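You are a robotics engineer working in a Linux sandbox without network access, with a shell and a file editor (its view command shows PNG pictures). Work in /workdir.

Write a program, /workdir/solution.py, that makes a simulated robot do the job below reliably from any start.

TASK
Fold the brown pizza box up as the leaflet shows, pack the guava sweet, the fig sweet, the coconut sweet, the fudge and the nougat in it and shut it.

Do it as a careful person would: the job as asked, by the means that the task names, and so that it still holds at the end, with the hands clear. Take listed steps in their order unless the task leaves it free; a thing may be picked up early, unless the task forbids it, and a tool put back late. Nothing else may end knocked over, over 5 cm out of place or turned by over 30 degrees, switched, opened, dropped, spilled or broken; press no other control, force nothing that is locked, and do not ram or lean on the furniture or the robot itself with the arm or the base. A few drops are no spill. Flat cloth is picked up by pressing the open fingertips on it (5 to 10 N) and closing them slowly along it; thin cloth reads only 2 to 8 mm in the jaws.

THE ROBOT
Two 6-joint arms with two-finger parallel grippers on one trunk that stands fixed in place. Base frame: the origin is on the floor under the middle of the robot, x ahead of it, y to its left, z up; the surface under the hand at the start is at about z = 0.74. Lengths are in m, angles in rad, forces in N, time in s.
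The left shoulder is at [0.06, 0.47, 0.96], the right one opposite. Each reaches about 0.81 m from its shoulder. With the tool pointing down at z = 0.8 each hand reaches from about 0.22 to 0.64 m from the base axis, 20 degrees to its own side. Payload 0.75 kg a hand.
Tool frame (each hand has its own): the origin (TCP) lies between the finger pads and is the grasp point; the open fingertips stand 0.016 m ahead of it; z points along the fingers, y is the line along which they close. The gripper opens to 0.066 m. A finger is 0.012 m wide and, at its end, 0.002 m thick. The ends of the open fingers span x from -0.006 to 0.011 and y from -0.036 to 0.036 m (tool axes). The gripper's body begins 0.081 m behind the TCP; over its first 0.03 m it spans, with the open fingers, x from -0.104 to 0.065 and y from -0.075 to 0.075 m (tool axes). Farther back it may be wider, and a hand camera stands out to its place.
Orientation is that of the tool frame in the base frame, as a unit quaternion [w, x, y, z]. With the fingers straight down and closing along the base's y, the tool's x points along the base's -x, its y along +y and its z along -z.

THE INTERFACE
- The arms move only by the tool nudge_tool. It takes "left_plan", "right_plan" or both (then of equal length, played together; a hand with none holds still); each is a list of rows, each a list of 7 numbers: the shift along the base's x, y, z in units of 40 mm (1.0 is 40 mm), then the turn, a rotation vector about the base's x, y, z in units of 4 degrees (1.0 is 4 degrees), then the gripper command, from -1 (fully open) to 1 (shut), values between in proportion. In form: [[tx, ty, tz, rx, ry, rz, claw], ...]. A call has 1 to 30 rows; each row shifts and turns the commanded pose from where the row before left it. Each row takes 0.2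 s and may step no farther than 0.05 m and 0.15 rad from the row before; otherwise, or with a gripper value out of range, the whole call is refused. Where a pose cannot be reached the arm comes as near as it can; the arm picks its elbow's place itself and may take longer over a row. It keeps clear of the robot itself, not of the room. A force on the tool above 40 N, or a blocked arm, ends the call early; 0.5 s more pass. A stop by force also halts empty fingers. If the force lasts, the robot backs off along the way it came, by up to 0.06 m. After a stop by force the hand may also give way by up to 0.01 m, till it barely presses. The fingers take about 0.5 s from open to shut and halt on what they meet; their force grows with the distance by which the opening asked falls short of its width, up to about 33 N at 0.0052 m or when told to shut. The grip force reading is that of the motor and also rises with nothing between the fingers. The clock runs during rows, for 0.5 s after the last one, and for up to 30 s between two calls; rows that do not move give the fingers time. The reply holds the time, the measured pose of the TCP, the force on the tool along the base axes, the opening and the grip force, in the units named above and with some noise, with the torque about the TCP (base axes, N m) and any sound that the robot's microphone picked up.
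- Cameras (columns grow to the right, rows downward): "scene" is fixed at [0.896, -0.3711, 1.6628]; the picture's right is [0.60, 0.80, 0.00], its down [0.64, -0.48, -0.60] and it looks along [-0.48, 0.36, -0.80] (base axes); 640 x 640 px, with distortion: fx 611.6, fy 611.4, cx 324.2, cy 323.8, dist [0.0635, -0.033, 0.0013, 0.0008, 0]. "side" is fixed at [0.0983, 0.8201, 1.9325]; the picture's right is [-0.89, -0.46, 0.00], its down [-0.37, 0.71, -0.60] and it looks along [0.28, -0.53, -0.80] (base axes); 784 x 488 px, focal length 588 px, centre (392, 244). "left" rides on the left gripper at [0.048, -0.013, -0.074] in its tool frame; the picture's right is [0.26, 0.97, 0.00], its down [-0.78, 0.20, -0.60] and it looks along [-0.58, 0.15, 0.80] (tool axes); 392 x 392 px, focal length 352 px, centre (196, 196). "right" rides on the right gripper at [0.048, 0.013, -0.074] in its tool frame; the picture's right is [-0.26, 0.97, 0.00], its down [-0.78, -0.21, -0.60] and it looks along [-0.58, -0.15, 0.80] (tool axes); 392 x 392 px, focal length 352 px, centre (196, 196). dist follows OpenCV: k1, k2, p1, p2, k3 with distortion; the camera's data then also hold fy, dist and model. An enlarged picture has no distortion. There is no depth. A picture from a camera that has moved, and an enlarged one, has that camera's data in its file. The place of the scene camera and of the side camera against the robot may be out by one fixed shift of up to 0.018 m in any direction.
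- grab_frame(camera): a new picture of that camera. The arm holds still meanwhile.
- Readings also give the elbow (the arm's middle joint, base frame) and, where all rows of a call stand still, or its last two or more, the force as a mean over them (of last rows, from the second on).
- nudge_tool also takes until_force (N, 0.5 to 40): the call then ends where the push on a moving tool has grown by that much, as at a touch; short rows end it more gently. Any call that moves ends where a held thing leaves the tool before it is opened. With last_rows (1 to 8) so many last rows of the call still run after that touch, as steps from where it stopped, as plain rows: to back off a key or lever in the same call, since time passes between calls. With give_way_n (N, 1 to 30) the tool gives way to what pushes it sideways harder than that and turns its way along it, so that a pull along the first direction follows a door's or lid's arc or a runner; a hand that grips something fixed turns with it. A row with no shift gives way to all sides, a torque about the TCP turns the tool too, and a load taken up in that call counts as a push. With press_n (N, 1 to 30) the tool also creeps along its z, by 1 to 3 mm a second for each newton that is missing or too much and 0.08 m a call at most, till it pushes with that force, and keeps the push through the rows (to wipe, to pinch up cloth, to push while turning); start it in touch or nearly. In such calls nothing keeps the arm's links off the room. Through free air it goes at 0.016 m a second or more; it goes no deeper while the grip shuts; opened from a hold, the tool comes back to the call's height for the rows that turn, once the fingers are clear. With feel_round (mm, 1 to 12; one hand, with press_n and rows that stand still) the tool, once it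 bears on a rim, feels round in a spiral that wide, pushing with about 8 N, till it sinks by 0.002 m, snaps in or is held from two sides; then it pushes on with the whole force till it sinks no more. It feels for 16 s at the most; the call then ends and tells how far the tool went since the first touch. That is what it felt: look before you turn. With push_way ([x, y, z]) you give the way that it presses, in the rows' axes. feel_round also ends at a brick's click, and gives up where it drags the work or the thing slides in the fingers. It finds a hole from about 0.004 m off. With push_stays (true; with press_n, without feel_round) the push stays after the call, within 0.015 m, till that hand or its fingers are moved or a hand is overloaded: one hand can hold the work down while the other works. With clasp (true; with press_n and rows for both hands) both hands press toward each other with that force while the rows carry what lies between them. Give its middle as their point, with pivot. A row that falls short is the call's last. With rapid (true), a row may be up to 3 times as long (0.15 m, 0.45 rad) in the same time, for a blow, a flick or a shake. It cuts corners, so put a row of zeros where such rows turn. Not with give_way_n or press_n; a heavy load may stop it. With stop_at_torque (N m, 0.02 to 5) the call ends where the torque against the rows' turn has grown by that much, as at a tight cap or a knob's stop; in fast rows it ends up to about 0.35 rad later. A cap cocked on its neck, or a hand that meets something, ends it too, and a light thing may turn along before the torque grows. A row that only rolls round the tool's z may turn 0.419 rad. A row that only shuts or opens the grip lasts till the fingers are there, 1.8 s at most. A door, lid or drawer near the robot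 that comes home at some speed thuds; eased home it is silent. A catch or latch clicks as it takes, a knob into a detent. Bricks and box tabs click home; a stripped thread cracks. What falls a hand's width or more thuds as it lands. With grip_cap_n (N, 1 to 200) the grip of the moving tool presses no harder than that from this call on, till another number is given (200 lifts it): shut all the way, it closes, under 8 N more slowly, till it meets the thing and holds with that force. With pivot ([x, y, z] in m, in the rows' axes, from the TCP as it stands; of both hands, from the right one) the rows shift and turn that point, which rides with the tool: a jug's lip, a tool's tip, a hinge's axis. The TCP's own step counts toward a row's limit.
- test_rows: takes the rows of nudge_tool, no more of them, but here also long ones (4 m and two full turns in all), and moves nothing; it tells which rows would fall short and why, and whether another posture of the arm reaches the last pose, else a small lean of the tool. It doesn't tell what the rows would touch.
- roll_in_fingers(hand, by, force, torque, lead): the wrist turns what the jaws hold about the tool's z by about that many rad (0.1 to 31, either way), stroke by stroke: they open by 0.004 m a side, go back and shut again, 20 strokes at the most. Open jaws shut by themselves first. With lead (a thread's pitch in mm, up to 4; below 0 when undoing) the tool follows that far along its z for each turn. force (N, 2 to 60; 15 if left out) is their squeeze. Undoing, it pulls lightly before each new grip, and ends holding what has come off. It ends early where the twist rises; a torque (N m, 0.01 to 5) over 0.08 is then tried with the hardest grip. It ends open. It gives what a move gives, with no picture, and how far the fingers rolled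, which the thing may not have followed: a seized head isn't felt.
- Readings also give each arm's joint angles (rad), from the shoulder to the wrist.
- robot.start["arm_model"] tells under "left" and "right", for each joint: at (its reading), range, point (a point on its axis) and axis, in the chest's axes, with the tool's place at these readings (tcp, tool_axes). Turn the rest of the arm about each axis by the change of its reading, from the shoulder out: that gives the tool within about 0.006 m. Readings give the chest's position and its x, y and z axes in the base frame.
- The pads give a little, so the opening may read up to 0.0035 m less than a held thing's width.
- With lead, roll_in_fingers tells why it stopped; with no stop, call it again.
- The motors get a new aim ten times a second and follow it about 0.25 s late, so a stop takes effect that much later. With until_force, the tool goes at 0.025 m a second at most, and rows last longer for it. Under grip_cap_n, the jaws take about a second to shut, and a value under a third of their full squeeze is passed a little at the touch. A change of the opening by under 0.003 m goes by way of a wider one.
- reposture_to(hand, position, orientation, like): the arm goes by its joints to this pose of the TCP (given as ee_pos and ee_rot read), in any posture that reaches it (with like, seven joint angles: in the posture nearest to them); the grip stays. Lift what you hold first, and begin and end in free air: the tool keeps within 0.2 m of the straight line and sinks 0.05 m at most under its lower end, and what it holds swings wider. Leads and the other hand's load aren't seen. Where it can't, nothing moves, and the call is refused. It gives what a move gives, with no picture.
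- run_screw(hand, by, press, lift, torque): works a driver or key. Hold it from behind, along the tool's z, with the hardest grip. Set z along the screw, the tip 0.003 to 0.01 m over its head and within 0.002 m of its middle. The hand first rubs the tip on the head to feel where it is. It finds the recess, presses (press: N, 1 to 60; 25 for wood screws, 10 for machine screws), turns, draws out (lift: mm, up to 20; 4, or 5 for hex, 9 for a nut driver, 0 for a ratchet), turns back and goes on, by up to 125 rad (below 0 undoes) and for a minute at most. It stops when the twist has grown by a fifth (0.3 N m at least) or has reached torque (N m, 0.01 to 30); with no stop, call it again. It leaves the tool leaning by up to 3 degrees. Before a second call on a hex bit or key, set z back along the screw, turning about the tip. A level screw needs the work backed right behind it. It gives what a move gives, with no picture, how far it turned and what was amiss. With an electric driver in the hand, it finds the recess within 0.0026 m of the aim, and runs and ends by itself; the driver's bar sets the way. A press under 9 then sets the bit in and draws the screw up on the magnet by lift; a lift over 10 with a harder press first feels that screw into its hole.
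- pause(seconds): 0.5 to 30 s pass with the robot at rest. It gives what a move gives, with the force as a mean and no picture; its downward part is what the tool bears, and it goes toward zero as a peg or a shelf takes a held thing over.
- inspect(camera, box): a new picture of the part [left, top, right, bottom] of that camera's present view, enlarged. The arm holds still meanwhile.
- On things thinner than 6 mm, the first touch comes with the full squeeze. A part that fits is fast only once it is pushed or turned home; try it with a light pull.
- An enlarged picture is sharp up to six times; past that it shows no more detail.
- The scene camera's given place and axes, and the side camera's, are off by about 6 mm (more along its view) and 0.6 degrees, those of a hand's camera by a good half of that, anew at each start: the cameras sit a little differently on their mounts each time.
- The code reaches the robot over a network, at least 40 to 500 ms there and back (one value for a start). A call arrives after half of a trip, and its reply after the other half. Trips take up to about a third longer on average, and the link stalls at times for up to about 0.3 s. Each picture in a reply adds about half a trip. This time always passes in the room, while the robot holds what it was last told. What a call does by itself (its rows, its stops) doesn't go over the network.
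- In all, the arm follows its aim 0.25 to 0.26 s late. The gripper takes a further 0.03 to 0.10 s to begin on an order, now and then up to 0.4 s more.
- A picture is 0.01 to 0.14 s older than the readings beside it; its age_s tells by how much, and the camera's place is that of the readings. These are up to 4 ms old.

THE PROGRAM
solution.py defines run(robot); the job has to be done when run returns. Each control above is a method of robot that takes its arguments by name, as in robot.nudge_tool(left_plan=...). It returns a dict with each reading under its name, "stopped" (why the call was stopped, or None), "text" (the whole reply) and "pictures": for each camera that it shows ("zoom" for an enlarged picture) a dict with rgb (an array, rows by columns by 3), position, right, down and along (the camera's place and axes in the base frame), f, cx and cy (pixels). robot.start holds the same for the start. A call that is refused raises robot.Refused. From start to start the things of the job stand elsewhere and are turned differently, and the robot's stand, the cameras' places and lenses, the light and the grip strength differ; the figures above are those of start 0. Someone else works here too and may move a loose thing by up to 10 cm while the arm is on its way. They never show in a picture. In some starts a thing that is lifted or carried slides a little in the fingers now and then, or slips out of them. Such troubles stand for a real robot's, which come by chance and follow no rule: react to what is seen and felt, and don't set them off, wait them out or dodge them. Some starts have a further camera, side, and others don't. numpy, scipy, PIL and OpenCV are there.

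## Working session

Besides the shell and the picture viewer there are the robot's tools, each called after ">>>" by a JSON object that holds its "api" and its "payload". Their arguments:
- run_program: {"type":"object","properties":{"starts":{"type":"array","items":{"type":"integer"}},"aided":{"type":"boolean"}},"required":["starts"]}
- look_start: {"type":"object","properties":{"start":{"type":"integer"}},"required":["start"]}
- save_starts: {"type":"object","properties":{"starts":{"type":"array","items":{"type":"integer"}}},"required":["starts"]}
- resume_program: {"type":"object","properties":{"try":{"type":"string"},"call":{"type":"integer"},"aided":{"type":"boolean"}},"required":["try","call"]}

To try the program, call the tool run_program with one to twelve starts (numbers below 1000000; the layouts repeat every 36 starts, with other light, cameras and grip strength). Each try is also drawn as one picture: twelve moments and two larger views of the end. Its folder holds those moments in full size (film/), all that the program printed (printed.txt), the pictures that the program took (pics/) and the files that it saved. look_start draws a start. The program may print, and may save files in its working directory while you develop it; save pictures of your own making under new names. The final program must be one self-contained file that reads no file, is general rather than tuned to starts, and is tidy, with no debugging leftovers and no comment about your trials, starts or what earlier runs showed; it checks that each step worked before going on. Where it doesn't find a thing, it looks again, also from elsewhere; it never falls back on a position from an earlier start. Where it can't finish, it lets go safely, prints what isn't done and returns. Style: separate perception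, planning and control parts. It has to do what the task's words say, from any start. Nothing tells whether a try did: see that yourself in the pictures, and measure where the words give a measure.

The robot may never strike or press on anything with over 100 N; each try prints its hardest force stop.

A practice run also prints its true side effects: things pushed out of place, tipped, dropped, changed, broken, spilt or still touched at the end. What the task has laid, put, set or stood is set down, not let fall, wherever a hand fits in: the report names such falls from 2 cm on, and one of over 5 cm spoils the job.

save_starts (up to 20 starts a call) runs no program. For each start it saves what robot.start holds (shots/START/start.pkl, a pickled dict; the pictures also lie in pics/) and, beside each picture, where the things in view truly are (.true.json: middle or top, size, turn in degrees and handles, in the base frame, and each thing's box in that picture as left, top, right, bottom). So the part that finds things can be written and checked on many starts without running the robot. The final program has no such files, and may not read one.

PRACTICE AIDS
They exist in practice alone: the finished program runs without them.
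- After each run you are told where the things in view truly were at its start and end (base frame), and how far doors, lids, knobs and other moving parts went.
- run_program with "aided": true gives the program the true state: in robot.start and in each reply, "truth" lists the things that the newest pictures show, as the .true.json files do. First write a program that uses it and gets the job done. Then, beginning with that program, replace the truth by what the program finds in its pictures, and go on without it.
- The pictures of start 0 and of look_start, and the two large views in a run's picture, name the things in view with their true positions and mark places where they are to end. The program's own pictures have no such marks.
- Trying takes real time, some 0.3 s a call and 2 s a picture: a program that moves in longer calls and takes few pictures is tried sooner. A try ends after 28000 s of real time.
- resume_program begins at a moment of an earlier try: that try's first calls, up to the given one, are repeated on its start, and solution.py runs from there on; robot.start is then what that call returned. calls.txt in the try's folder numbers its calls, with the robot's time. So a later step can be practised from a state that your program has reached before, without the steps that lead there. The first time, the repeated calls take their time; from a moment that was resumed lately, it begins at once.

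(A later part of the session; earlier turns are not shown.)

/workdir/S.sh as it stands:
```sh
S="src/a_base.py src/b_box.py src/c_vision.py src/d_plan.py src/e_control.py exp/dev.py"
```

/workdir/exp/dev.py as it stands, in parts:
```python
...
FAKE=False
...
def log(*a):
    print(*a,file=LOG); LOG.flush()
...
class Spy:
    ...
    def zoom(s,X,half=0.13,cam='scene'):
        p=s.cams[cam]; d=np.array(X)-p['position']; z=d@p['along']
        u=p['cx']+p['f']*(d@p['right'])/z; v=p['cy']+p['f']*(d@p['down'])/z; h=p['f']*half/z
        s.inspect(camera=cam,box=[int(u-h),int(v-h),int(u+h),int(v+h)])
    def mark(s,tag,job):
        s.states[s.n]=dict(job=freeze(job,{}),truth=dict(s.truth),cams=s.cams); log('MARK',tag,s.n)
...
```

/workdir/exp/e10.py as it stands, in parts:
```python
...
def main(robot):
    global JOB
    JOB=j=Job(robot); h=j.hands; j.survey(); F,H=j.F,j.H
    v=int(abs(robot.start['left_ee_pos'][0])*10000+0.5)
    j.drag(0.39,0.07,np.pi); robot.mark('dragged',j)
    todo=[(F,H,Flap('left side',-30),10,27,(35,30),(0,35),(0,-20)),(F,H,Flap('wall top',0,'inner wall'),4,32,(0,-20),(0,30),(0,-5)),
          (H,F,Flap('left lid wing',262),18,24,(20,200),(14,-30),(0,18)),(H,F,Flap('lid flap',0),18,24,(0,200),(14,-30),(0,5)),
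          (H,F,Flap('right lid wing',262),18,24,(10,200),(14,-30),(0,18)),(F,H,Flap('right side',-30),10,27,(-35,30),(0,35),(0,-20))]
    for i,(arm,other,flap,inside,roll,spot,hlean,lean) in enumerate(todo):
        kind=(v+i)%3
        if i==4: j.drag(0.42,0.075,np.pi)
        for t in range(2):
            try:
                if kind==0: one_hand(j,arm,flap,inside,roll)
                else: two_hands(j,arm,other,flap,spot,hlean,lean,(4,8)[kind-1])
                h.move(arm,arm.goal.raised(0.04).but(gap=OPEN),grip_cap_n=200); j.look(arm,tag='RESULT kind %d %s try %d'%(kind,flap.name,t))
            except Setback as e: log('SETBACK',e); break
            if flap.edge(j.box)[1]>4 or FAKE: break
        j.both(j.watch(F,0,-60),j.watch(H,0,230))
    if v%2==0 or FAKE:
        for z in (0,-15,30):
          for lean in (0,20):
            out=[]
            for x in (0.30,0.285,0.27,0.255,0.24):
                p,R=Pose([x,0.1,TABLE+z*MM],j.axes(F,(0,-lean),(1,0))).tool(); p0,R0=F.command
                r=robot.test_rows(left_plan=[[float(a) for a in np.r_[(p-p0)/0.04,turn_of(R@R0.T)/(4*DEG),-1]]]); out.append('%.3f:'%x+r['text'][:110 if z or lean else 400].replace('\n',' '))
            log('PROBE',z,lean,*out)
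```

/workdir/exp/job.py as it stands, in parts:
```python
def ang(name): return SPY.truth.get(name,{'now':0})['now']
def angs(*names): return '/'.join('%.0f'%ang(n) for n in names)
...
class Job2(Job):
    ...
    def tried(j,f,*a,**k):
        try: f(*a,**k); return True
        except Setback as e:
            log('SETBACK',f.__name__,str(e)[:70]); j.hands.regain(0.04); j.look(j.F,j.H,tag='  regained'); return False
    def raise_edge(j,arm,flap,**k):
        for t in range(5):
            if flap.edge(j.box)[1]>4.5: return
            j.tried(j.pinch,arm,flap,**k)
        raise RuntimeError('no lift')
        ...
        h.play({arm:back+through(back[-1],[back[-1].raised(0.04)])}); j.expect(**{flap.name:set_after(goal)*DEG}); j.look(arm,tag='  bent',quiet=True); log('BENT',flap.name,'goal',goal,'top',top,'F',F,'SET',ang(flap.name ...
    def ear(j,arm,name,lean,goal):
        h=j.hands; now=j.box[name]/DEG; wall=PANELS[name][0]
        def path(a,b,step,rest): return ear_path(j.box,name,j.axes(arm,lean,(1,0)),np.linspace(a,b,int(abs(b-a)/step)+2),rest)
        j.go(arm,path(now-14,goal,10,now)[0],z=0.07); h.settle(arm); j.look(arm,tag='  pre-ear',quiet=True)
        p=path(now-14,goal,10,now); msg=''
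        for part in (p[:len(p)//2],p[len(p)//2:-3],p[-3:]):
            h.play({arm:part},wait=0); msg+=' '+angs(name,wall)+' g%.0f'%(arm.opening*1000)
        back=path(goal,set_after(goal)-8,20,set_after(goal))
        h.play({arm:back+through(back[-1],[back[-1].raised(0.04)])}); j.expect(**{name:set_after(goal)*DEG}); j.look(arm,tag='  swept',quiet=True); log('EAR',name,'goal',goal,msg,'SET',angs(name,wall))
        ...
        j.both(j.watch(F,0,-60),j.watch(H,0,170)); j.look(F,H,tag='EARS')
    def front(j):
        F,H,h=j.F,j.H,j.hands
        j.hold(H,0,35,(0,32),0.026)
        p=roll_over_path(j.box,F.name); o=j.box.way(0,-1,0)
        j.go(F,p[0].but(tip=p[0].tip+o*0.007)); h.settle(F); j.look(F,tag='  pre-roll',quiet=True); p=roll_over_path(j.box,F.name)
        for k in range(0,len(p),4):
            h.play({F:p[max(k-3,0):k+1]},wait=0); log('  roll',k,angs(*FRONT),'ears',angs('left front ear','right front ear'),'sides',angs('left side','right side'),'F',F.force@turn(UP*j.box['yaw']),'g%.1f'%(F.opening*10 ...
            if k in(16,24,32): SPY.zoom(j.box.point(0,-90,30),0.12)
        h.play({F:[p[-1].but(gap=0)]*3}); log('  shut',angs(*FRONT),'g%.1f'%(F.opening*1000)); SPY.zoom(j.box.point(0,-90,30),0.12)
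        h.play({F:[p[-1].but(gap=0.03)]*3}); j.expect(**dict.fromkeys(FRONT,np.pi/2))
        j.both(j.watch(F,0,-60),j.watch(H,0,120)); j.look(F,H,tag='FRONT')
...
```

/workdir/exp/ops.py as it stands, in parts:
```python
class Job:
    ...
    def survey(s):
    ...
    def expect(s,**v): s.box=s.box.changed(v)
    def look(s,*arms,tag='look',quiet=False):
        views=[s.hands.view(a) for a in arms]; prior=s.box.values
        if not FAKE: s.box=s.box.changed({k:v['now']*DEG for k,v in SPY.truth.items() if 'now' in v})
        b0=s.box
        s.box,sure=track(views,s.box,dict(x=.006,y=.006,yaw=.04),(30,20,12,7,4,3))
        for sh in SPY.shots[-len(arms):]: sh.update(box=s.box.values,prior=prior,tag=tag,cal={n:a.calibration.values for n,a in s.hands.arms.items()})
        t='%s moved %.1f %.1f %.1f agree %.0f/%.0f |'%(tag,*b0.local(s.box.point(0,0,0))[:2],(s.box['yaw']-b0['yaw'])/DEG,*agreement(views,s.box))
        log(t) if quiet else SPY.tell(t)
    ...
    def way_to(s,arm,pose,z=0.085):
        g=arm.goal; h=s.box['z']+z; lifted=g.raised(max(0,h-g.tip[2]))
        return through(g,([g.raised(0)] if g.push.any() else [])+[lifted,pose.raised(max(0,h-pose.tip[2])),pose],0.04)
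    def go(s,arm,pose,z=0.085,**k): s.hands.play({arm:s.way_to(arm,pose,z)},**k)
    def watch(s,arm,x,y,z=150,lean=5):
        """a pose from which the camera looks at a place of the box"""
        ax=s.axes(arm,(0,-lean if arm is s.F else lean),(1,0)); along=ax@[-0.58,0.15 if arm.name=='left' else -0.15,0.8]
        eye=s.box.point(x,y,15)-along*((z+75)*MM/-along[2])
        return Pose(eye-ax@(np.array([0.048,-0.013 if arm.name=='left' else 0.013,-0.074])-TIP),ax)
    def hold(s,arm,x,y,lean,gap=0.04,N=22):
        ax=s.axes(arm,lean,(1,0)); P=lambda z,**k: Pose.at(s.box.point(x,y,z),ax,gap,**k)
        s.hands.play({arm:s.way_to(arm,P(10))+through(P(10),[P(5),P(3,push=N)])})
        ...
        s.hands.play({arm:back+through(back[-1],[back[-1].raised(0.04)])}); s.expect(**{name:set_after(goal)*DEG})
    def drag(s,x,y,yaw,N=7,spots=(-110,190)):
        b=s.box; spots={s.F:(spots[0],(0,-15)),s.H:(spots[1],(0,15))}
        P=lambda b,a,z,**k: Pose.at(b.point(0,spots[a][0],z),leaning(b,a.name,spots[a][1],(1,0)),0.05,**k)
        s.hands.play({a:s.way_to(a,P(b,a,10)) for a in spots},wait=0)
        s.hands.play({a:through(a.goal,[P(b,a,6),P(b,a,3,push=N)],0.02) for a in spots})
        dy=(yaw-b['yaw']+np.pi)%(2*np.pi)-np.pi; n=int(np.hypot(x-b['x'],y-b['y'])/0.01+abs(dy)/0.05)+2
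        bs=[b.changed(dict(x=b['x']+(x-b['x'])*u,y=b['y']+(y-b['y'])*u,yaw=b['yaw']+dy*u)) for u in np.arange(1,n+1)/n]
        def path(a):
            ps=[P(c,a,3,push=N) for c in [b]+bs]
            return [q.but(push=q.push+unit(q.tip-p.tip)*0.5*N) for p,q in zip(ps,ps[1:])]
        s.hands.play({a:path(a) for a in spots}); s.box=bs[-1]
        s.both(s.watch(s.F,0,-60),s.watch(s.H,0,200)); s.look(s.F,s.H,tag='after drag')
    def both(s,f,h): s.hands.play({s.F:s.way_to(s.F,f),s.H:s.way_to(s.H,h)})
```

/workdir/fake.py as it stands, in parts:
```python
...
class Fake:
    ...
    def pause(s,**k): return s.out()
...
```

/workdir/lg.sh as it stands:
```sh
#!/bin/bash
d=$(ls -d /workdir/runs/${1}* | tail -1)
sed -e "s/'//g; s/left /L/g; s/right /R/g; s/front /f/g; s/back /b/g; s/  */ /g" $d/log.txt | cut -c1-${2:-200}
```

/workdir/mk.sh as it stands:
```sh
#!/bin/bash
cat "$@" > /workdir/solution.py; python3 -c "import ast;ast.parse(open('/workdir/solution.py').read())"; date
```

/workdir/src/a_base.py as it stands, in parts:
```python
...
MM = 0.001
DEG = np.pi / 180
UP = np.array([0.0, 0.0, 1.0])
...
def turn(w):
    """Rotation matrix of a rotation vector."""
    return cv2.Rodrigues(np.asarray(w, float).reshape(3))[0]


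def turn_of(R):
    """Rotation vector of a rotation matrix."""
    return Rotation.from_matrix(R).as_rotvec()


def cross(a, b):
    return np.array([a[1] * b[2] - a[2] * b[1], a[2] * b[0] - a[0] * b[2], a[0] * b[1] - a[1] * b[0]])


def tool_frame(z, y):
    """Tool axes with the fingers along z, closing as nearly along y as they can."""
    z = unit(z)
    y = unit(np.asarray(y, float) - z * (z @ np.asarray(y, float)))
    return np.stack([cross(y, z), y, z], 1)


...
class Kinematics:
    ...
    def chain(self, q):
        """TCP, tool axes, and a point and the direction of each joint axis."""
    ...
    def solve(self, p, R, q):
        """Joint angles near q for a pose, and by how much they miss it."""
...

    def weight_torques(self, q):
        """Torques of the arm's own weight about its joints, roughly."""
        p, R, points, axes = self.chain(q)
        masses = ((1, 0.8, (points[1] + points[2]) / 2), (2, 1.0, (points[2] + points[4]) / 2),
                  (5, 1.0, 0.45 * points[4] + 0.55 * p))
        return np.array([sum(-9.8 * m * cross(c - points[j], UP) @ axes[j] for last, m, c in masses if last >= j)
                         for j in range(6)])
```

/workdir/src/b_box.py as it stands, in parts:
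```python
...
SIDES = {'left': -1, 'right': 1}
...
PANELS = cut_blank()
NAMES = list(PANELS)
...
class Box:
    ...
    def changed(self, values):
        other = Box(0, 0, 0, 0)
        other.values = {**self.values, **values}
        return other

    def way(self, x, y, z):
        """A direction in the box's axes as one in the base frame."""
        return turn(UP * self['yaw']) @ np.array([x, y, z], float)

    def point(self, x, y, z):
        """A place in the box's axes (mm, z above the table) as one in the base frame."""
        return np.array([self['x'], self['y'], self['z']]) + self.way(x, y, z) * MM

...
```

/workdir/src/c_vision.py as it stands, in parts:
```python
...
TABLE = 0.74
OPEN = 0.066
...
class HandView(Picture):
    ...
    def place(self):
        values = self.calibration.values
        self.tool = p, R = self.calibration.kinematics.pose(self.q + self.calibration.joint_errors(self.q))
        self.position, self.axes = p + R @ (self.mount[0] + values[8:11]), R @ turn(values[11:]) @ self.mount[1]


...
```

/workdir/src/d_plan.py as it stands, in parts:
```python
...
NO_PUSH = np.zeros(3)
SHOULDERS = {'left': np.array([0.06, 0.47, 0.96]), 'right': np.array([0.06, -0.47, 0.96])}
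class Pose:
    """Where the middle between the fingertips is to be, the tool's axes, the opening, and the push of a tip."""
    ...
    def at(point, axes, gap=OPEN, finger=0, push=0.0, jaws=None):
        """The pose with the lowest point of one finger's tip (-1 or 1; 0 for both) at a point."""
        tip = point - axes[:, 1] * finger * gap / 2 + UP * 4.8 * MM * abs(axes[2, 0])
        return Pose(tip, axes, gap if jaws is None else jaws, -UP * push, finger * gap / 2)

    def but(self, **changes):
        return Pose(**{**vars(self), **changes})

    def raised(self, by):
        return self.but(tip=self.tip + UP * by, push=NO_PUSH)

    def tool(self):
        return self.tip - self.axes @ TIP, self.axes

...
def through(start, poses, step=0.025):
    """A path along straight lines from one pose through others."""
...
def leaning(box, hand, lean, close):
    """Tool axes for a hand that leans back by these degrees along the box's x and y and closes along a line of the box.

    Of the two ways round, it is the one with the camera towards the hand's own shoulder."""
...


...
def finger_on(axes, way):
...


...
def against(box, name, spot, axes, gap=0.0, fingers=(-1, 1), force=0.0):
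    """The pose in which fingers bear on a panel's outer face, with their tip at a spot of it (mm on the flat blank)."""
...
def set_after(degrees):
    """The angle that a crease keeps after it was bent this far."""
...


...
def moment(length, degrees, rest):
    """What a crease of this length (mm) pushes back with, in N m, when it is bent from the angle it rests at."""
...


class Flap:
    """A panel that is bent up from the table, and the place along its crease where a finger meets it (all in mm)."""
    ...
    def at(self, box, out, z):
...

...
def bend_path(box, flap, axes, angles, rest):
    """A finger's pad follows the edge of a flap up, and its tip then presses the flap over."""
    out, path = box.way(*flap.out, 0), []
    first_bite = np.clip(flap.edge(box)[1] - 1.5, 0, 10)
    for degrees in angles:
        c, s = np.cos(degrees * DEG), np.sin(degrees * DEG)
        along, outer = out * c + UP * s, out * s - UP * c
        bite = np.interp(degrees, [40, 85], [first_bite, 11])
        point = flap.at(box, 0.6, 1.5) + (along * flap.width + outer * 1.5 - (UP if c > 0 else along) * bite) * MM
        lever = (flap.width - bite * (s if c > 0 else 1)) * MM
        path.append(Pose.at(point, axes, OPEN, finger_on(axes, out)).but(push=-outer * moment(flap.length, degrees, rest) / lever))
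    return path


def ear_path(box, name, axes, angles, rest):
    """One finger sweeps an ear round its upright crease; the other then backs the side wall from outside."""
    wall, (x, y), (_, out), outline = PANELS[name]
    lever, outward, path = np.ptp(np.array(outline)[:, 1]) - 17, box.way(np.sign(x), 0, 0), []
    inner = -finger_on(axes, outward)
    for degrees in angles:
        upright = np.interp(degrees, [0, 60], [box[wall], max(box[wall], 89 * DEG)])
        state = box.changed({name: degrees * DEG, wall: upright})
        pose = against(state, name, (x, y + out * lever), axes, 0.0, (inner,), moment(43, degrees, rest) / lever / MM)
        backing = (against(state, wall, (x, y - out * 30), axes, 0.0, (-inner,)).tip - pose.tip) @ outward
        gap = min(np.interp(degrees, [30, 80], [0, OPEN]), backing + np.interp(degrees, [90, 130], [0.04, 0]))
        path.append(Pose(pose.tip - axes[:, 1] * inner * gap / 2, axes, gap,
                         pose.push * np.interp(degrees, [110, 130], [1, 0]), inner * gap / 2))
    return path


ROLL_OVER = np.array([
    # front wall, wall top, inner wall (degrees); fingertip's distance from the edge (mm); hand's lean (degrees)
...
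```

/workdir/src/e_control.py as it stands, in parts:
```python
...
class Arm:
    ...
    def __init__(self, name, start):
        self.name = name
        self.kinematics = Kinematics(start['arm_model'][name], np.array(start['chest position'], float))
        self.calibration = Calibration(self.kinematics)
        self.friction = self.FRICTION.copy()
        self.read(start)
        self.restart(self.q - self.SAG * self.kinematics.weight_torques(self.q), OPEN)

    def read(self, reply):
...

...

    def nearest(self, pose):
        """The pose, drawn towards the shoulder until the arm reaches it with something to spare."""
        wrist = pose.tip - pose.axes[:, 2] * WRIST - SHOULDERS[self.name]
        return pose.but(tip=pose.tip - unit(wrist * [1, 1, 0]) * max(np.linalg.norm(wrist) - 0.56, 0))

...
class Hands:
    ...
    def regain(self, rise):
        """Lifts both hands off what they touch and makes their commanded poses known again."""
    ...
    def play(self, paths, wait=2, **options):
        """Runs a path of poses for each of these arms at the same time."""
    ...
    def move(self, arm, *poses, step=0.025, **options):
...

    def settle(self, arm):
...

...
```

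>>> {"api": "resume_program", "payload": {"try": "024_start30", "call": 79, "aided": true}}

```text
start 30: the program ran to its end; ended at 393 s after 129 calls; force stops 3, the hardest at 47 N; side effects: none; picture: runs/025_start30/film.png
truly, at the start (base frame, m): brown pizza box middle [0.34, 0.019, 0.741], turned -178.0 degrees; guava sweet middle [0.309, 0.355, 0.753], turned -172.0 degrees; brown pizza box inside top [0.34, 0.017, 0.743], turned -178.0 degrees; fig sweet middle [0.333, 0.448, 0.754], turned -75.0 degrees; coconut sweet middle [0.545, 0.314, 0.751], turned -12.0 degrees; fudge middle [0.355, -0.457, 0.752], turned -75.0 degrees; nougat middle [0.451, -0.381, 0.752], turned -135.0 degrees; brown pizza box inner wall middle [0.335, 0.194, 0.741], turned to 0.0 degrees (shut 90.0, open 0.0); brown pizza box wall top middle [0.336, 0.167, 0.741], turned to -0.0 degrees (shut 90.0, open 0.0); brown pizza box front wall middle [0.337, 0.14, 0.741], turned to -0.0 degrees (shut 90.0, open 0.0); brown pizza box left front ear middle [0.452, 0.144, 0.741], turned to -0.0 degrees (shut 90.0, open 0.0); brown pizza box back wall middle [0.343, -0.102, 0.741], turned to -0.0 degrees (shut 90.0, open 0.0); brown pizza box lid middle [0.346, -0.217, 0.741], turned to 0.0 degrees (shut 90.0, open 0.0); brown pizza box right back ear middle [0.228, -0.104, 0.741], turned to 0.0 degrees (shut 90.0, open 0.0); brown pizza box right lid wing middle [0.241, -0.223, 0.741], turned to 0.0 degrees (shut 90.0, open 0.0); brown pizza box right front ear middle [0.221, 0.138, 0.741], turned to -0.0 degrees (shut 90.0, open 0.0)
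truly, at the end (base frame, m): brown pizza box middle [0.399, 0.057, 0.741], turned -167.0 degrees; guava sweet middle [0.309, 0.355, 0.753], turned -172.0 degrees; brown pizza box inside top [0.399, 0.056, 0.743], turned -167.0 degrees; fig sweet middle [0.333, 0.448, 0.754], turned -75.0 degrees; coconut sweet middle [0.545, 0.314, 0.751], turned -12.0 degrees; fudge middle [0.355, -0.457, 0.752], turned -75.0 degrees; nougat middle [0.451, -0.381, 0.752], turned -135.0 degrees; brown pizza box inner wall middle [0.36, 0.227, 0.747], turned to 13.2 degrees (shut 90.0, open 0.0); brown pizza box right lid wing middle [0.349, -0.2, 0.742], turned to 0.3 degrees (shut 90.0, open 0.0); brown pizza box wall top middle [0.366, 0.202, 0.742], turned to 0.3 degrees (shut 90.0, open 0.0); brown pizza box lid middle [0.452, -0.173, 0.741], turned to -0.0 degrees (shut 90.0, open 0.0); brown pizza box right front ear middle [0.267, 0.146, 0.767], turned to -39.7 degrees (shut 90.0, open 0.0); brown pizza box front wall middle [0.372, 0.175, 0.742], turned to 0.1 degrees (shut 90.0, open 0.0); brown pizza box right back ear middle [0.337, -0.08, 0.765], turned to -2.4 degrees (shut 90.0, open 0.0); brown pizza box lid flap middle [0.476, -0.281, 0.742], turned to 0.0 degrees (shut 90.0, open 0.0); brown pizza box left front ear middle [0.463, 0.197, 0.765], turned to 3.8 degrees (shut 90.0, open 0.0)
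truly, parts that move: brown pizza box inner wall turns from 90 (shut) to 0 (open) degrees: 0 at the start, 0 to 37.2 on the way, 13.2 at the end; brown pizza box wall top turns from 90 (shut) to 0 (open) degrees: -0 at the start, -0.1 to 9.4 on the way, 0.3 at the end; brown pizza box front wall turns from 90 (shut) to 0 (open) degrees: -0 at the start, -7.5 to 1.6 on the way, 0.1 at the end; brown pizza box left front ear turns from 90 (shut) to 0 (open) degrees: -0 at the start, -58.5 to 27.1 on the way, 3.8 at the end; brown pizza box back wall turns from 90 (shut) to 0 (open) degrees: -0 at the start, -6.7 to 1.7 on the way, 0.1 at the end; brown pizza box lid turns from 90 (shut) to 0 (open) degrees: 0 at the start, 0 to 0.1 on the way, -0 at the end; brown pizza box right back ear turns from 90 (shut) to 0 (open) degrees: 0 at the start, -77.9 to 18.5 on the way, -2.4 at the end; brown pizza box right lid wing turns from 90 (shut) to 0 (open) degrees: 0 at the start, 0 to 0.4 on the way, 0.3 at the end
```

```bash
cd /workdir && ./lg.sh 025_start30 170 | grep -v "^ pre\|^ post\|^ bent\|^ swept\|^TEXT" | head -40
```

```text
extra 6 wait 2
BENT Lside goal 150 top 145.3 F [13.9 -6. 9.4] SET 81.1
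extra 6 wait 20
BENT Lside goal 150 top 149.8 F [8.2 0. 7.6] SET 87.9
extra 14 wait 2
BENT Lside goal 150 top 155.6 F [16.8 -4.9 10.9] SET 90.4
extra 20 wait 2
BENT Rside goal 150 top 151.6 F [-8.9 -6.7 14.2] SET 83.3
extra 20 wait 2
BENT Rside goal 150 top 157.8 F [-7.2 -8.7 11.1] SET 87.6
extra 26 wait 10
BENT Rside goal 150 top 160.8 F [ -6.7 -11.3 17. ] SET 93.1
SIDES moved 0.1 4.3 -0.3 agree 329/410 | #120 t245 [386. 46. 741.] -178.0 {Lfear: -32.4, Rbear: -40.2, Rfear: -40.2, Rside: 93.1, Lbear: -32.4, Lside: 90.4} F [ 1. -0.5 0
MARK sides 120
EAR Lfear goal 165 26/105 g25 27/107 g33 26/100 g14 SET 4/89
STOPPED #131 stopped in row 11 (Lhand): the force on the tool passed its limit at 47 N (the readings are from after the stop); the commanded pose is now the measured one
SETBACK ear stopped in row 11 (Lhand): the force on the tool passed its limit 
 regained moved 0.3 0.4 0.6 agree 19/145 | #136 t273 [371. 45. 741.] -172.0 {Lfear: 4.2, Rbear: -40.5, Rfear: -40.3, Rside: 82.8, Lbear: -32.2, Lside: 88.8} F [ 0.1 -0.8 
EAR Lbear goal 168 43/90 g28 135/83 g29 172/82 g9 SET 89/80
STOPPED #155 stopped in row 5 (Lhand): the force on the tool passed its limit at 40 N (the readings are from after the stop); the commanded pose is now the measured one
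SETBACK ear stopped in row 5 (Lhand): the force on the tool passed its limit a
 regained moved 1.4 -4.4 1.2 agree 50/161 | #160 t317 [398. 61. 741.] -167.0 {Lfear: 3.9, Rbear: -2.4, Rfear: -39.7, Rside: 93.3, Lbear: 88.8, Lside: 80.4} F [-0.2 -0.1 1
EARS moved -3.4 -4.3 1.9 agree 65/402 | #163 t321 [398. 61. 741.] -167.0 {Lfear: 3.9, Rbear: -2.4, Rfear: -39.7, Rside: 93.3, Lbear: 88.8, Lside: 80.4} F [-1.1 0.7 -1.3] 
MARK ears 164
STOPPED #169 stopped in row 1 (Lhand): the force on the tool passed its limit at 44 N (the readings are from after the stop); the commanded pose is now the measured one
SETBACK pinch stopped in row 1 (Lhand): the force on the tool passed its limit a
 regained moved -4.2 -0.5 1.9 agree 80/259 | #174 t336 [398. 60. 742.] -167.0 {Lfear: 3.9, Rbear: -2.4, Rfear: -39.7, Rside: 93.2, Lbear: 88.8, Lside: 80.4} F [-0.8 0.2 0
PINCH wall top g57.4 | g56.0 F11,25 a2/1 | g55.6 F11,24 a7/7 | g52.4 F15,28 a9/37 SET 0/13
MARK fpinched 184
 roll 0 0/0/13 ears 4/-40 sides 80/93 F [ 4. -3. 3.2] g0.0
 roll 4 0/0/13 ears 4/-40 sides 80/93 F [-1. 0.8 -3.2] g0.0
 roll 8 0/0/13 ears 4/-40 sides 80/93 F [ 0.4 0.8 -4.3] g0.0
 roll 12 0/0/13 ears 4/-40 sides 80/93 F [ 3.1 -4.4 2.1] g14.6
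 roll 16 0/0/13 ears 4/-40 sides 80/93 F [ 2.8 -3.9 2.3] g52.4
 roll 20 0/0/13 ears 4/-40 sides 80/93 F [ 3.3 -4.5 2.1] g52.4
 roll 24 0/0/13 ears 4/-40 sides 80/93 F [ 3.2 -4.6 2.1] g38.5
 roll 28 0/0/13 ears 4/-40 sides 80/93 F [ 3.5 -4.6 1.2] g33.4
 roll 32 0/0/13 ears 4/-40 sides 80/93 F [ 3.2 -5.1 1.7] g24.4
 roll 36 0/0/13 ears 4/-40 sides 80/93 F [ 3.2 -6.1 1.9] g14.6
 shut 0/0/13 g0.0
```

```bash
cd /workdir && python3 - <<'E'
s=open('src/d_plan.py').read()
a=s.index('def ear_path'); b=s.index('ROLL_OVER =')
s=s[:a]+'''def ear_path(box, name, hand, angles, rest):
    """A fingertip sweeps an ear round its upright crease, low down so that the side wall stays put."""
    _, (x, y), (_, out), outline = PANELS[name]
    lever, side, path = np.ptp(np.array(outline)[:, 1]) - 17, np.sign(x), []
    for degrees in angles:
        axes = leaning(box, hand, (side * np.interp(degrees, [50, 130], [5, -6]), out * 16), (1, 0))
        outer, gap = finger_on(axes, box.way(side, 0, 0)), np.interp(degrees, [60, 110], [0.05, 0])
        path.append(against(box.changed({name: degrees * DEG}), name, (side * 107, y + out * lever), axes, gap, (outer,),
                            moment(43, degrees, rest) / lever / MM))
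    return path


def lid_at(box, degrees):
    """The box with its back wall and lid raised by these degrees in all, shared as their creases give."""
    back = np.interp(degrees, [0, 140, 180], [0, 80, 90])
    return box.changed({'back wall': back * DEG, 'lid': (degrees - back) * DEG})


def lid_lift_path(box, hand, angles):
    """The fingers hold the lid's flap and raise the lid by it."""
    path = []
    for degrees in angles:
        state = lid_at(box, degrees).changed({'lid flap': max(box['lid flap'], 95 * DEG)})
        tip = state.place([NAMES.index('lid flap')], np.array([[0, 342, 0]]) * MM)[0]
        path.append(Pose(tip, leaning(box, hand, (0, 90 - degrees - state['lid flap'] / DEG), (0, 1)), 0.0))
    return path


def lid_swing_path(box, hand, angles):
    """The shut fingers push the lid up and over from behind."""
    return [against(lid_at(box, degrees), 'lid', (0, np.interp(degrees, [20, 70, 180], [316, 305, 290])),
                    leaning(box, hand, (0, np.interp(degrees, [50, 180], [48, 25])), (1, 0)), force=1.0) for degrees in angles]


'''+s[b:]
open('src/d_plan.py','w').write(s)
s=open('exp/ops.py').read()
s=s.replace("spots=(-110,190)","spots=(-45,190)")
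open('exp/ops.py','w').write(s)
s=open('exp/job.py').read()
a=s.index("    def ear(j"); b=s.index("    def front(j)")
s=s[:a]+'''    def ear(j,arm,name,goal,wait=5):
        h=j.hands; now=j.box[name]/DEG; wall=PANELS[name][0]; first=min(now-18,60)
        def path(a,b,step,rest): return ear_path(j.box,name,arm.name,np.linspace(a,b,int(abs(b-a)/step)+2),rest)
        j.go(arm,path(first,goal,10,now)[0],z=0.07); h.settle(arm); j.look(arm,tag='  pre-ear',quiet=True)
        p=path(first,goal,10,now); msg=''
        for part,w in ((p[:len(p)//3],0),(p[len(p)//3:len(p)//2],0),(p[len(p)//2:],wait)):
            h.play({arm:part},wait=w); msg+=' '+angs(name,wall)
        back=path(goal,68,20,set_after(goal))
        h.play({arm:back+through(back[-1],[back[-1].raised(0.05)])}); j.expect(**{name:set_after(goal)*DEG}); j.look(arm,tag='  swept',quiet=True); log('EAR',name,'from',round(now),'goal',goal,msg,'SET',angs(name,wall))
    def nudge(j,arm,name,lean):
        flap=Flap(name,-40); o=j.box.way(*flap.out,0); ax=j.axes(arm,lean,flap.out); now=j.box[name]/DEG
        P=lambda a,N=0: Pose.at(flap.at(j.box,48*np.cos(a*DEG)+1.5,36),ax,0.03,finger_on(ax,o)).but(push=-o*N)
        j.go(arm,P(now-10),z=0.07); j.hands.settle(arm); j.hands.move(arm,P(94,1.5),step=0.004); top=ang(name)
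        j.hands.move(arm,P(72),P(72).raised(0.04),step=0.012); j.look(arm,tag='  nudged',quiet=True); log('NUDGE',name,round(now),top,ang(name))
    def fold(j,arm,flap,lean,goal,extra,wait,least,hold):
        for t in range(3):
            if j.box[flap.name]>least*DEG: return
            hold(); j.tried(j.bend,arm,flap,lean,goal,extra,wait)
    def sides(j):
        F,H=j.F,j.H
        for s,name in ((-1,'left side'),(1,'right side')):
            j.both(j.watch(F,s*60,-60,110,15),j.watch(H,0,230)); j.raise_edge(F,Flap(name,-55 if s<0 else -30))
            j.fold(F,Flap(name,-20),(0,-20),150,6,28,83,lambda: (j.go(F,j.watch(F,s*60,-60,110,15)),j.hold(H,-s*45,25,(0,35),0.0,20)))
        j.both(j.watch(F,0,-60),j.watch(H,0,170)); j.look(F,H,tag='SIDES')
    def ears(j):
        F,H=j.F,j.H
        for arm,other,end,y,goal in ((H,F,'back',-45,168),(F,H,'front',62,163)):
            for side,s in SIDES.items():
                name='%s %s ear'%(side,end)
                for t in range(3):
                    if j.box[name]>80*DEG: break
                    if not other.goal.push.any(): j.hold(other,0,y,(0,np.sign(y)*28),0.05,18)
                    j.tried(j.ear,arm,name,goal)
            if end=='front':
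                for side in SIDES: j.tried(j.nudge,F,side+' side',(0,-12))
            j.both(j.watch(F,0,-60),j.watch(H,0,170)); j.look(F,H,tag='EARS')
    def wings(j):
        F,H=j.F,j.H
        for s,flap,lean,goal,least in ((-1,Flap('left lid wing',270),(0,18),166,92),(1,Flap('right lid wing',270),(0,18),166,92),(0,Flap('lid flap',0),(0,0),174,98)):
            j.both(j.watch(F,0,-60),j.watch(H,s*50,250,110,15)); j.raise_edge(H,Flap(flap.name,255 if s else 0))
            j.fold(H,flap,lean,goal,0,20,least,lambda: (j.go(H,j.watch(H,s*50,270,110,15)),j.hold(F,-s*25,185 if s else 165,(8,-28),0.0 if s else 0.04,18)))
        j.both(j.watch(F,0,-60),j.watch(H,0,250)); j.look(F,H,tag='WINGS')
    def pack(j,sweets):
        h=j.hands; places={j.F:[(46,-50),(-46,-50),(46,2)],j.H:[(-46,2),(46,54),(-46,54)]}
        for name,t in sweets.items():
            c=np.array(t['centre']); arm=h.arms['left' if c[1]>0 else 'right']; across=turn(UP*t['yaw']*DEG)[:,1]
            ax=tool_frame(-UP,across)
            if ax[:,0]@(SHOULDERS[arm.name]-c)<0: ax=ax*[-1,-1,1]
            P=Pose(np.r_[c[:2],TABLE+0.007],ax)
            try:
                j.go(arm,P.raised(0.04),z=0.11,grip_cap_n=200); h.settle(arm); h.move(arm,P); h.play({arm:[P.but(gap=0)]},grip_cap_n=5,wait=0); g=arm.opening; f0=arm.force[2]
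                x,y=places[arm].pop(0); Q=Pose(j.box.point(x,y,10),j.axes(arm,(0,0),(0,1)),0)
                j.go(arm,Q.raised(0.06),z=0.11); h.settle(arm); h.move(arm,Q,step=0.012); g2=arm.opening
                h.play({arm:[Q.but(gap=g+0.008)]*3+through(Q.but(gap=g+0.008),[Q.but(gap=g+0.008).raised(0.09)])})
                log('PACK',name,'g %.1f %.1f'%(g*1000,g2*1000))
            except Setback as e: log('PACK FAIL',name,e); h.regain(0.05)
            j.go(arm,j.watch(arm,0,-120 if arm is j.F else 220),z=0.12)
        j.look(j.F,j.H,tag='PACKED')
    def lid(j):
        F,H,h=j.F,j.H,j.hands; LID=('back wall','lid','left lid wing','right lid wing','lid flap','left side','right side')
        j.hold(F,0,0,(0,-22),0.0,16); p=lambda: lid_lift_path(j.box,H.name,np.linspace(0,45,12))
        j.go(H,p()[0].but(gap=0.03),z=0.08,grip_cap_n=200); h.settle(H); j.look(H,tag='  pre-lid',quiet=True); p=p()
        h.play({H:[p[0].but(gap=0.03),p[0]]},wait=2,grip_cap_n=10); h.play({H:p},wait=10); log('LID up',angs(*LID),H.opening)
        h.play({H:p[:2:-1]}); q=p[3].but(gap=0.04); h.move(H,q,q.but(tip=q.tip-q.axes[:,2]*0.04),grip_cap_n=200); j.look(H,tag='  lifted',quiet=True); log('LID set',angs(*LID))
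        now=(j.box['back wall']+j.box['lid'])/DEG; p=lid_swing_path(j.box,H.name,np.arange(now-4,101,6)); o=j.box.way(0,1,0)
        j.go(H,p[0].but(tip=p[0].tip+o*0.025,push=NO_PUSH),z=0.13); h.move(H,p[0]); h.play({H:p}); log('LID 100',angs(*LID)); SPY.zoom(j.box.point(0,60,60),0.22)
        h.move(F,F.goal.raised(0),F.goal.raised(0.07),j.watch(F,0,-160,120,20)); SPY.mark('lid 100',j)
        for a,b in ((100,130),(130,150),(150,165),(165,174),(174,181)):
            h.play({H:lid_swing_path(j.box,H.name,np.linspace(a,b,6)[1:])},wait=0); log('LID',b,angs(*LID),'F',H.force@turn(UP*j.box['yaw']),SPY.truth['box']['centre'])
            if b in(150,165,181): SPY.zoom(j.box.point(0,0,50),0.17)
        h.play({H:[H.goal.but(push=-UP*8)]},wait=20); log('LID pressed',angs(*LID))
        h.move(H,H.goal.raised(0.002),H.goal.raised(0.1),step=0.01); log('LID free',angs(*LID)); SPY.pause(seconds=10); log('LID later',angs(*LID)); SPY.zoom(j.box.point(0,0,50),0.17)
'''+s[b:]
open('exp/job.py','w').write(s)
E
cat > exp/e19.py <<'E'
@guarded
def main(robot):
    global JOB
    JOB=j=Job2(robot); h=j.hands; j.survey(); F,H=j.F,j.H
    sweets={k:v for k,v in (pickle.load(open('/workdir/layouts.pkl','rb'))[int(__import__('sys').argv[1])] if FAKE else SPY.truth).items() if k in('guava sweet','fig sweet','coconut sweet','fudge','nougat')}
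    j.drag(0.392,0.05,np.pi); robot.mark('dragged',j)
    j.sides(); robot.mark('sides',j)
    j.drag(0.388,0.03,np.pi); j.ears(); robot.zoom(j.box.point(0,0,0),0.2); robot.mark('ears',j)
    j.go(H,j.watch(H,0,230)); j.raise_edge(F,Flap('wall top',0,'inner wall'),top=35); robot.mark('front pinched',j)
    j.tried(j.front); robot.zoom(j.box.point(0,0,0),0.2); robot.mark('front',j)
    if not FAKE and ang('inner wall')<75: return
    j.drag(0.398,0.10,np.pi); j.wings(); robot.mark('wings',j)
    j.drag(0.37,0.02,np.pi); j.pack(sweets); robot.zoom(j.box.point(0,80,0),0.25); robot.mark('packed',j)
    j.lid()
E
. ./S.sh; ./mk.sh $S exp/ops.py exp/job.py exp/e19.py; python3 fake.py 30 | cut -c1-190; grep "PACK \|SETB" /tmp/fake/log.txt
```

```text
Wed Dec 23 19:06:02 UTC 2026
after drag                   SING/JUMP left [ 68. 102.  68.   4. 149. -89.]
                             NEAR 35 {'left reach': 18}
pre                          NEAR 39 {'left reach': 22}
                             NEAR 43 {'left reach': 20}
post                         SING/JUMP left [ 64.  78. 107.   7. 130. -95.]
                             NEAR 45 {'left reach': 16}
pre-bend                     NEAR 49 {'hands rails-blob': 18}
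                             NEAR 51 {'hands rails-blob': 18}
pre-bend                     NEAR 57 {'hands rails-blob': 18}
                             NEAR 59 {'hands rails-blob': 18}
pre-bend                     NEAR 65 {'hands rails-blob': 18}
                             NEAR 67 {'hands rails-blob': 18}
pre-bend                     NEAR 84 {'hands rails-blob': 18}
                             NEAR 86 {'hands rails-blob': 18}
pre-bend                     NEAR 92 {'hands rails-blob': 18}
                             NEAR 94 {'hands rails-blob': 18}
pre-bend                     NEAR 100 {'hands rails-blob': 18}
                             NEAR 102 {'hands rails-blob': 18}
pre-ear                      NEAR 118 {'hands blob-blob': 8}
pre-ear                      NEAR 125 {'hands blob-blob': 9}
pre-ear                      NEAR 136 {'hands blob-blob': 11}
pre-ear                      NEAR 143 {'hands blob-blob': 10}
nudged                       NEAR 150 {'hands blob-blob': 5}
pre-roll                     NEAR 184 {'hands rails-blob': 18}
                             NEAR 188 {'hands rails-blob': 15}
post                         NEAR 210 {'left cube-right back ear': 0}
pre-bend                     NEAR 248 {'hands blob-blob': 3}
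pre-bend                     NEAR 256 {'hands blob-blob': 3}
pre-bend                     NEAR 264 {'hands blob-blob': 3}
pre-bend                     NEAR 283 {'hands blob-rails': 1}
                             NEAR 285 {'hands blob-rails': 1}
pre-bend                     NEAR 291 {'hands blob-rails': 1}
                             NEAR 293 {'hands blob-rails': 1}
pre-bend                     NEAR 299 {'hands blob-rails': 1}
                             NEAR 301 {'hands blob-rails': 1}
lifted                       NEAR 360 {'right body-table': -26}
time 832.8999999999999 calls 365
PACK guava sweet g 0.0 0.0
PACK fig sweet g 0.0 0.0
PACK coconut sweet g 0.0 0.0
PACK FAIL fudge out of reach
PACK nougat g 0.0 0.0Traceback (most recent call last):
  File "/workdir/fake.py", line 74, in <module>
    try: G['run'](f)
         ~~~~~~~~^^^
  File "solution.py", line 962, in run
    try: main(SPY)
         ~~~~^^^^^
  File "solution.py", line 1174, in main
    try: f(robot)
         ~^^^^^^^
  File "solution.py", line 1192, in main
    j.lid()
    ~~~~~^^
  File "solution.py", line 1157, in lid
    h.play({H:lid_swing_path(j.box,H.name,np.linspace(a,b,6)[1:])},wait=0); log('LID',b,angs(*LID),'F',H.force@turn(UP*j.box['yaw']),SPY.truth['box']['centre'])
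                                                                                                                                     ~~~~~~~~~^^^^^^^
KeyError: 'box'
```

```bash
cd /workdir && python3 - <<'E'
import pickle,numpy as np
st=pickle.load(open('shots/30/start.pkl','rb')); print(np.array(st['arm_model']['right']['range']).round(2).tolist())
s=open('src/e_control.py').read()
s=s.replace('''    def nearest(self, pose):''','''    def travel(self, start, end, step=0.04):
        """A straight path between two poses on which the hand turns the way its joints allow."""
        first, last = (self.kinematics.reach(*pose.tool())[0] for pose in (start, end))
        count = 1 + int(max(np.linalg.norm(end.tip - start.tip) / step, np.linalg.norm((last - first)[3:]) / 0.14,
                            np.linalg.norm(turn_of(end.axes @ start.axes.T)) / 0.12))
        path = []
        for u in np.arange(1, count) / count:
            pose = Pose(start.tip + (end.tip - start.tip) * u, self.kinematics.pose(first + (last - first) * u)[1],
                        start.gap + (end.gap - start.gap) * u)
            path.append(self.nearest(pose, 0.59))
        return path + [end]

    def nearest(self, pose, reach=0.56):''').replace("max(np.linalg.norm(wrist) - 0.56, 0)","max(np.linalg.norm(wrist) - reach, 0)")
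open('src/e_control.py','w').write(s)
s=open('src/a_base.py').read()
s=s.replace('''    def weight_torques(self, q):''','''    def reach(self, p, R):
        """The joint angles for a pose with the elbow up and the wrist not flipped, and by how much they miss it."""
        wrist = p - R[:, 2] * 0.2 - self.points[0]
        q = np.array([np.arctan2(wrist[1], wrist[0]), 0.5, 0.0, 0.0, 1.3, 0.0])
        q = self.at * [0, 1, 1, 0, 1, 0] + [np.arctan2(wrist[1], wrist[0]) * self.axes[0, 2], 0, 0, 0, 0, 0]
        _, level, _, axes = self.chain(q)
        across = R[:, 1] - axes[5] * (R[:, 1] @ axes[5])
        q[5] = np.arctan2(cross(level[:, 1], across) @ axes[5], level[:, 1] @ across)
        return self.solve(p, R, q)

    def weight_torques(self, q):''').replace("        q = np.array([np.arctan2(wrist[1], wrist[0]), 0.5, 0.0, 0.0, 1.3, 0.0])\n","")
open('src/a_base.py','w').write(s)
print(st['arm_model']['right']['at'],st['arm_model']['right']['axis'][0],st['arm_model']['left']['at'],st['arm_model']['left']['axis'][0],st['arm_model']['left']['point'][0],st['arm_model']['right']['point'][:2],st['right_ee_pos'],st['left_ee_pos'])
E
```

```text
[[-3.05, 3.05], [-1.82, 1.22], [0.0, 0.0], [0.03, 3.11], [-3.05, 3.05], [-1.83, 2.2], [-3.05, 3.05]]
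[0.8985, 0.25744, 0.0, 1.35769, 0.0007, 1.54147, 0.89692] [0.0, 0.0, 1.0] [0.73007, 0.2248, 0.0, 1.47219, 0.00227, 1.45368, 0.72885] [0.0, 0.0, -1.0] [0.06, 0.47, -0.048] [[0.06, -0.47, -0.0481], [0.06, -0.47, 0.0]] [0.328, -0.133, 1.022] [0.3731, 0.1891, 1.0017]
```

```bash
cd /workdir && python3 - <<'E'
s=open('exp/ops.py').read()
s=s.replace("""        return through(g,([g.raised(0)] if g.push.any() else [])+[lifted,pose.raised(max(0,h-pose.tip[2])),pose],0.04)""",
"""        over=pose.raised(max(0,h-pose.tip[2]))
        return through(g,([g.raised(0)] if g.push.any() else [])+[lifted],0.04)+arm.travel(lifted,over)+through(over,[pose],0.04)""")
open('exp/ops.py','w').write(s)
s=open('src/d_plan.py').read()
s=s.replace("Pose.at(point, axes, OPEN, finger_on(axes, out)).but(","Pose.at(point, axes, np.interp(degrees, [100, 150], [OPEN, 0.025]), finger_on(axes, out)).but(")
open('src/d_plan.py','w').write(s)
s=open('exp/job.py').read()
s=s.replace("((H,F,'back',-45,168),(F,H,'front',62,163))","((H,F,'back',-120,168),(F,H,'front',190,163))").replace("j.hold(other,0,y,(0,np.sign(y)*28),0.05,18)","j.hold(other,0,y,(0,np.sign(y)*15),0.04,18)")
s=s.replace("j.hold(H,0,35,(0,32),0.026)","j.hold(H,0,38,(0,32),0.016)")
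s=s.replace("Flap('left lid wing',270),(0,18)","Flap('left lid wing',280),(0,20)").replace("Flap('right lid wing',270),(0,18)","Flap('right lid wing',280),(0,20)")
s=s.replace("j.hold(F,-s*25,185 if s else 165,(8,-28),0.0 if s else 0.04,18)","j.hold(F,0,165,(0,-28),0.0,18)")
s=s.replace("grip_cap_n=200); j.look(H,tag='  lifted'","grip_cap_n=200); j.box=lid_at(j.box,14); j.look(H,tag='  lifted'").replace(",SPY.truth['box']['centre'])",",SPY.truth.get('box',{}).get('centre'))")
s=s.replace("if j.box[flap.name]>least*DEG: return","if j.box[flap.name]>least*DEG or (FAKE and t): return")
open('exp/job.py','w').write(s)
E
. ./S.sh; ./mk.sh $S exp/ops.py exp/job.py exp/e19.py; for k in 30 27; do python3 fake.py $k | cut -c1-190; grep "PACK F\|SETB" /tmp/fake/log.txt; done
```

```text
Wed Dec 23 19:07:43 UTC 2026
after drag                   NEAR 35 {'left reach': 18}
pre                          NEAR 39 {'left reach': 22}
                             NEAR 43 {'left reach': 20}
post                         NEAR 45 {'left reach': 16}
pre-bend                     NEAR 49 {'hands rails-blob': 19}
                             NEAR 51 {'hands rails-blob': 19}
pre-bend                     NEAR 68 {'hands rails-blob': 19}
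                             NEAR 70 {'hands rails-blob': 19}
pre-roll                     NEAR 156 {'hands rails-blob': 18}
pre-bend                     NEAR 181 {'hands blob-blob': 13}
pre-bend                     NEAR 200 {'hands blob-blob': 14}
pre-bend                     NEAR 219 {'hands blob-rails': 10}
                             NEAR 221 {'hands blob-rails': 10}
lifted                       NEAR 280 {'right body-table': 30}
                             NEAR 282 {'right body-table': 30}
time 626.8000000000003 calls 297
PACK FAIL fudge out of reach
after drag                   NEAR 35 {'left reach': 18}
pre                          NEAR 39 {'left reach': 22}
                             NEAR 43 {'left reach': 20}
post                         NEAR 45 {'left reach': 16}
pre-bend                     NEAR 49 {'hands rails-blob': 19}
                             NEAR 51 {'hands rails-blob': 19}
pre-bend                     NEAR 68 {'hands rails-blob': 19}
                             NEAR 70 {'hands rails-blob': 19}
pre-roll                     NEAR 156 {'hands rails-blob': 17}
pre-bend                     NEAR 181 {'hands blob-blob': 13}
pre-bend                     NEAR 200 {'hands blob-blob': 13}
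pre-bend                     NEAR 219 {'hands blob-rails': 9}
                             NEAR 221 {'hands blob-rails': 10}
lifted                       NEAR 272 {'right body-table': 30}
                             NEAR 274 {'right body-table': 30}
time 585.6000000000003 calls 289
PACK FAIL coconut sweet out of reach
PACK FAIL fudge out of reach
PACK FAIL nougat out of reach
```

```bash
cd /workdir && sed -i 's/j.H:\[(-46,2),(46,54),(-46,54)\]/j.H:[(46,50),(-46,50)]/' exp/job.py && sed -i 's/j.drag(0.37,0.02,np.pi)/j.drag(0.36,0.01,np.pi)/' exp/e19.py && . ./S.sh; ./mk.sh $S exp/ops.py exp/job.py exp/e19.py; for k in 30 0 17 21 24; do python3 fake.py $k | tail -1; grep "PACK F\|SETB" /tmp/fake/log.txt; done
```

```text
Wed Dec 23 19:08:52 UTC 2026
time 631.3000000000003 calls 296
time 630.4000000000005 calls 295
time 612.1000000000005 calls 292
PACK FAIL fig sweet out of reach
time 595.0000000000005 calls 289
PACK FAIL fig sweet out of reach
PACK FAIL coconut sweet out of reach
time 616.7000000000005 calls 292
PACK FAIL fig sweet out of reach
```

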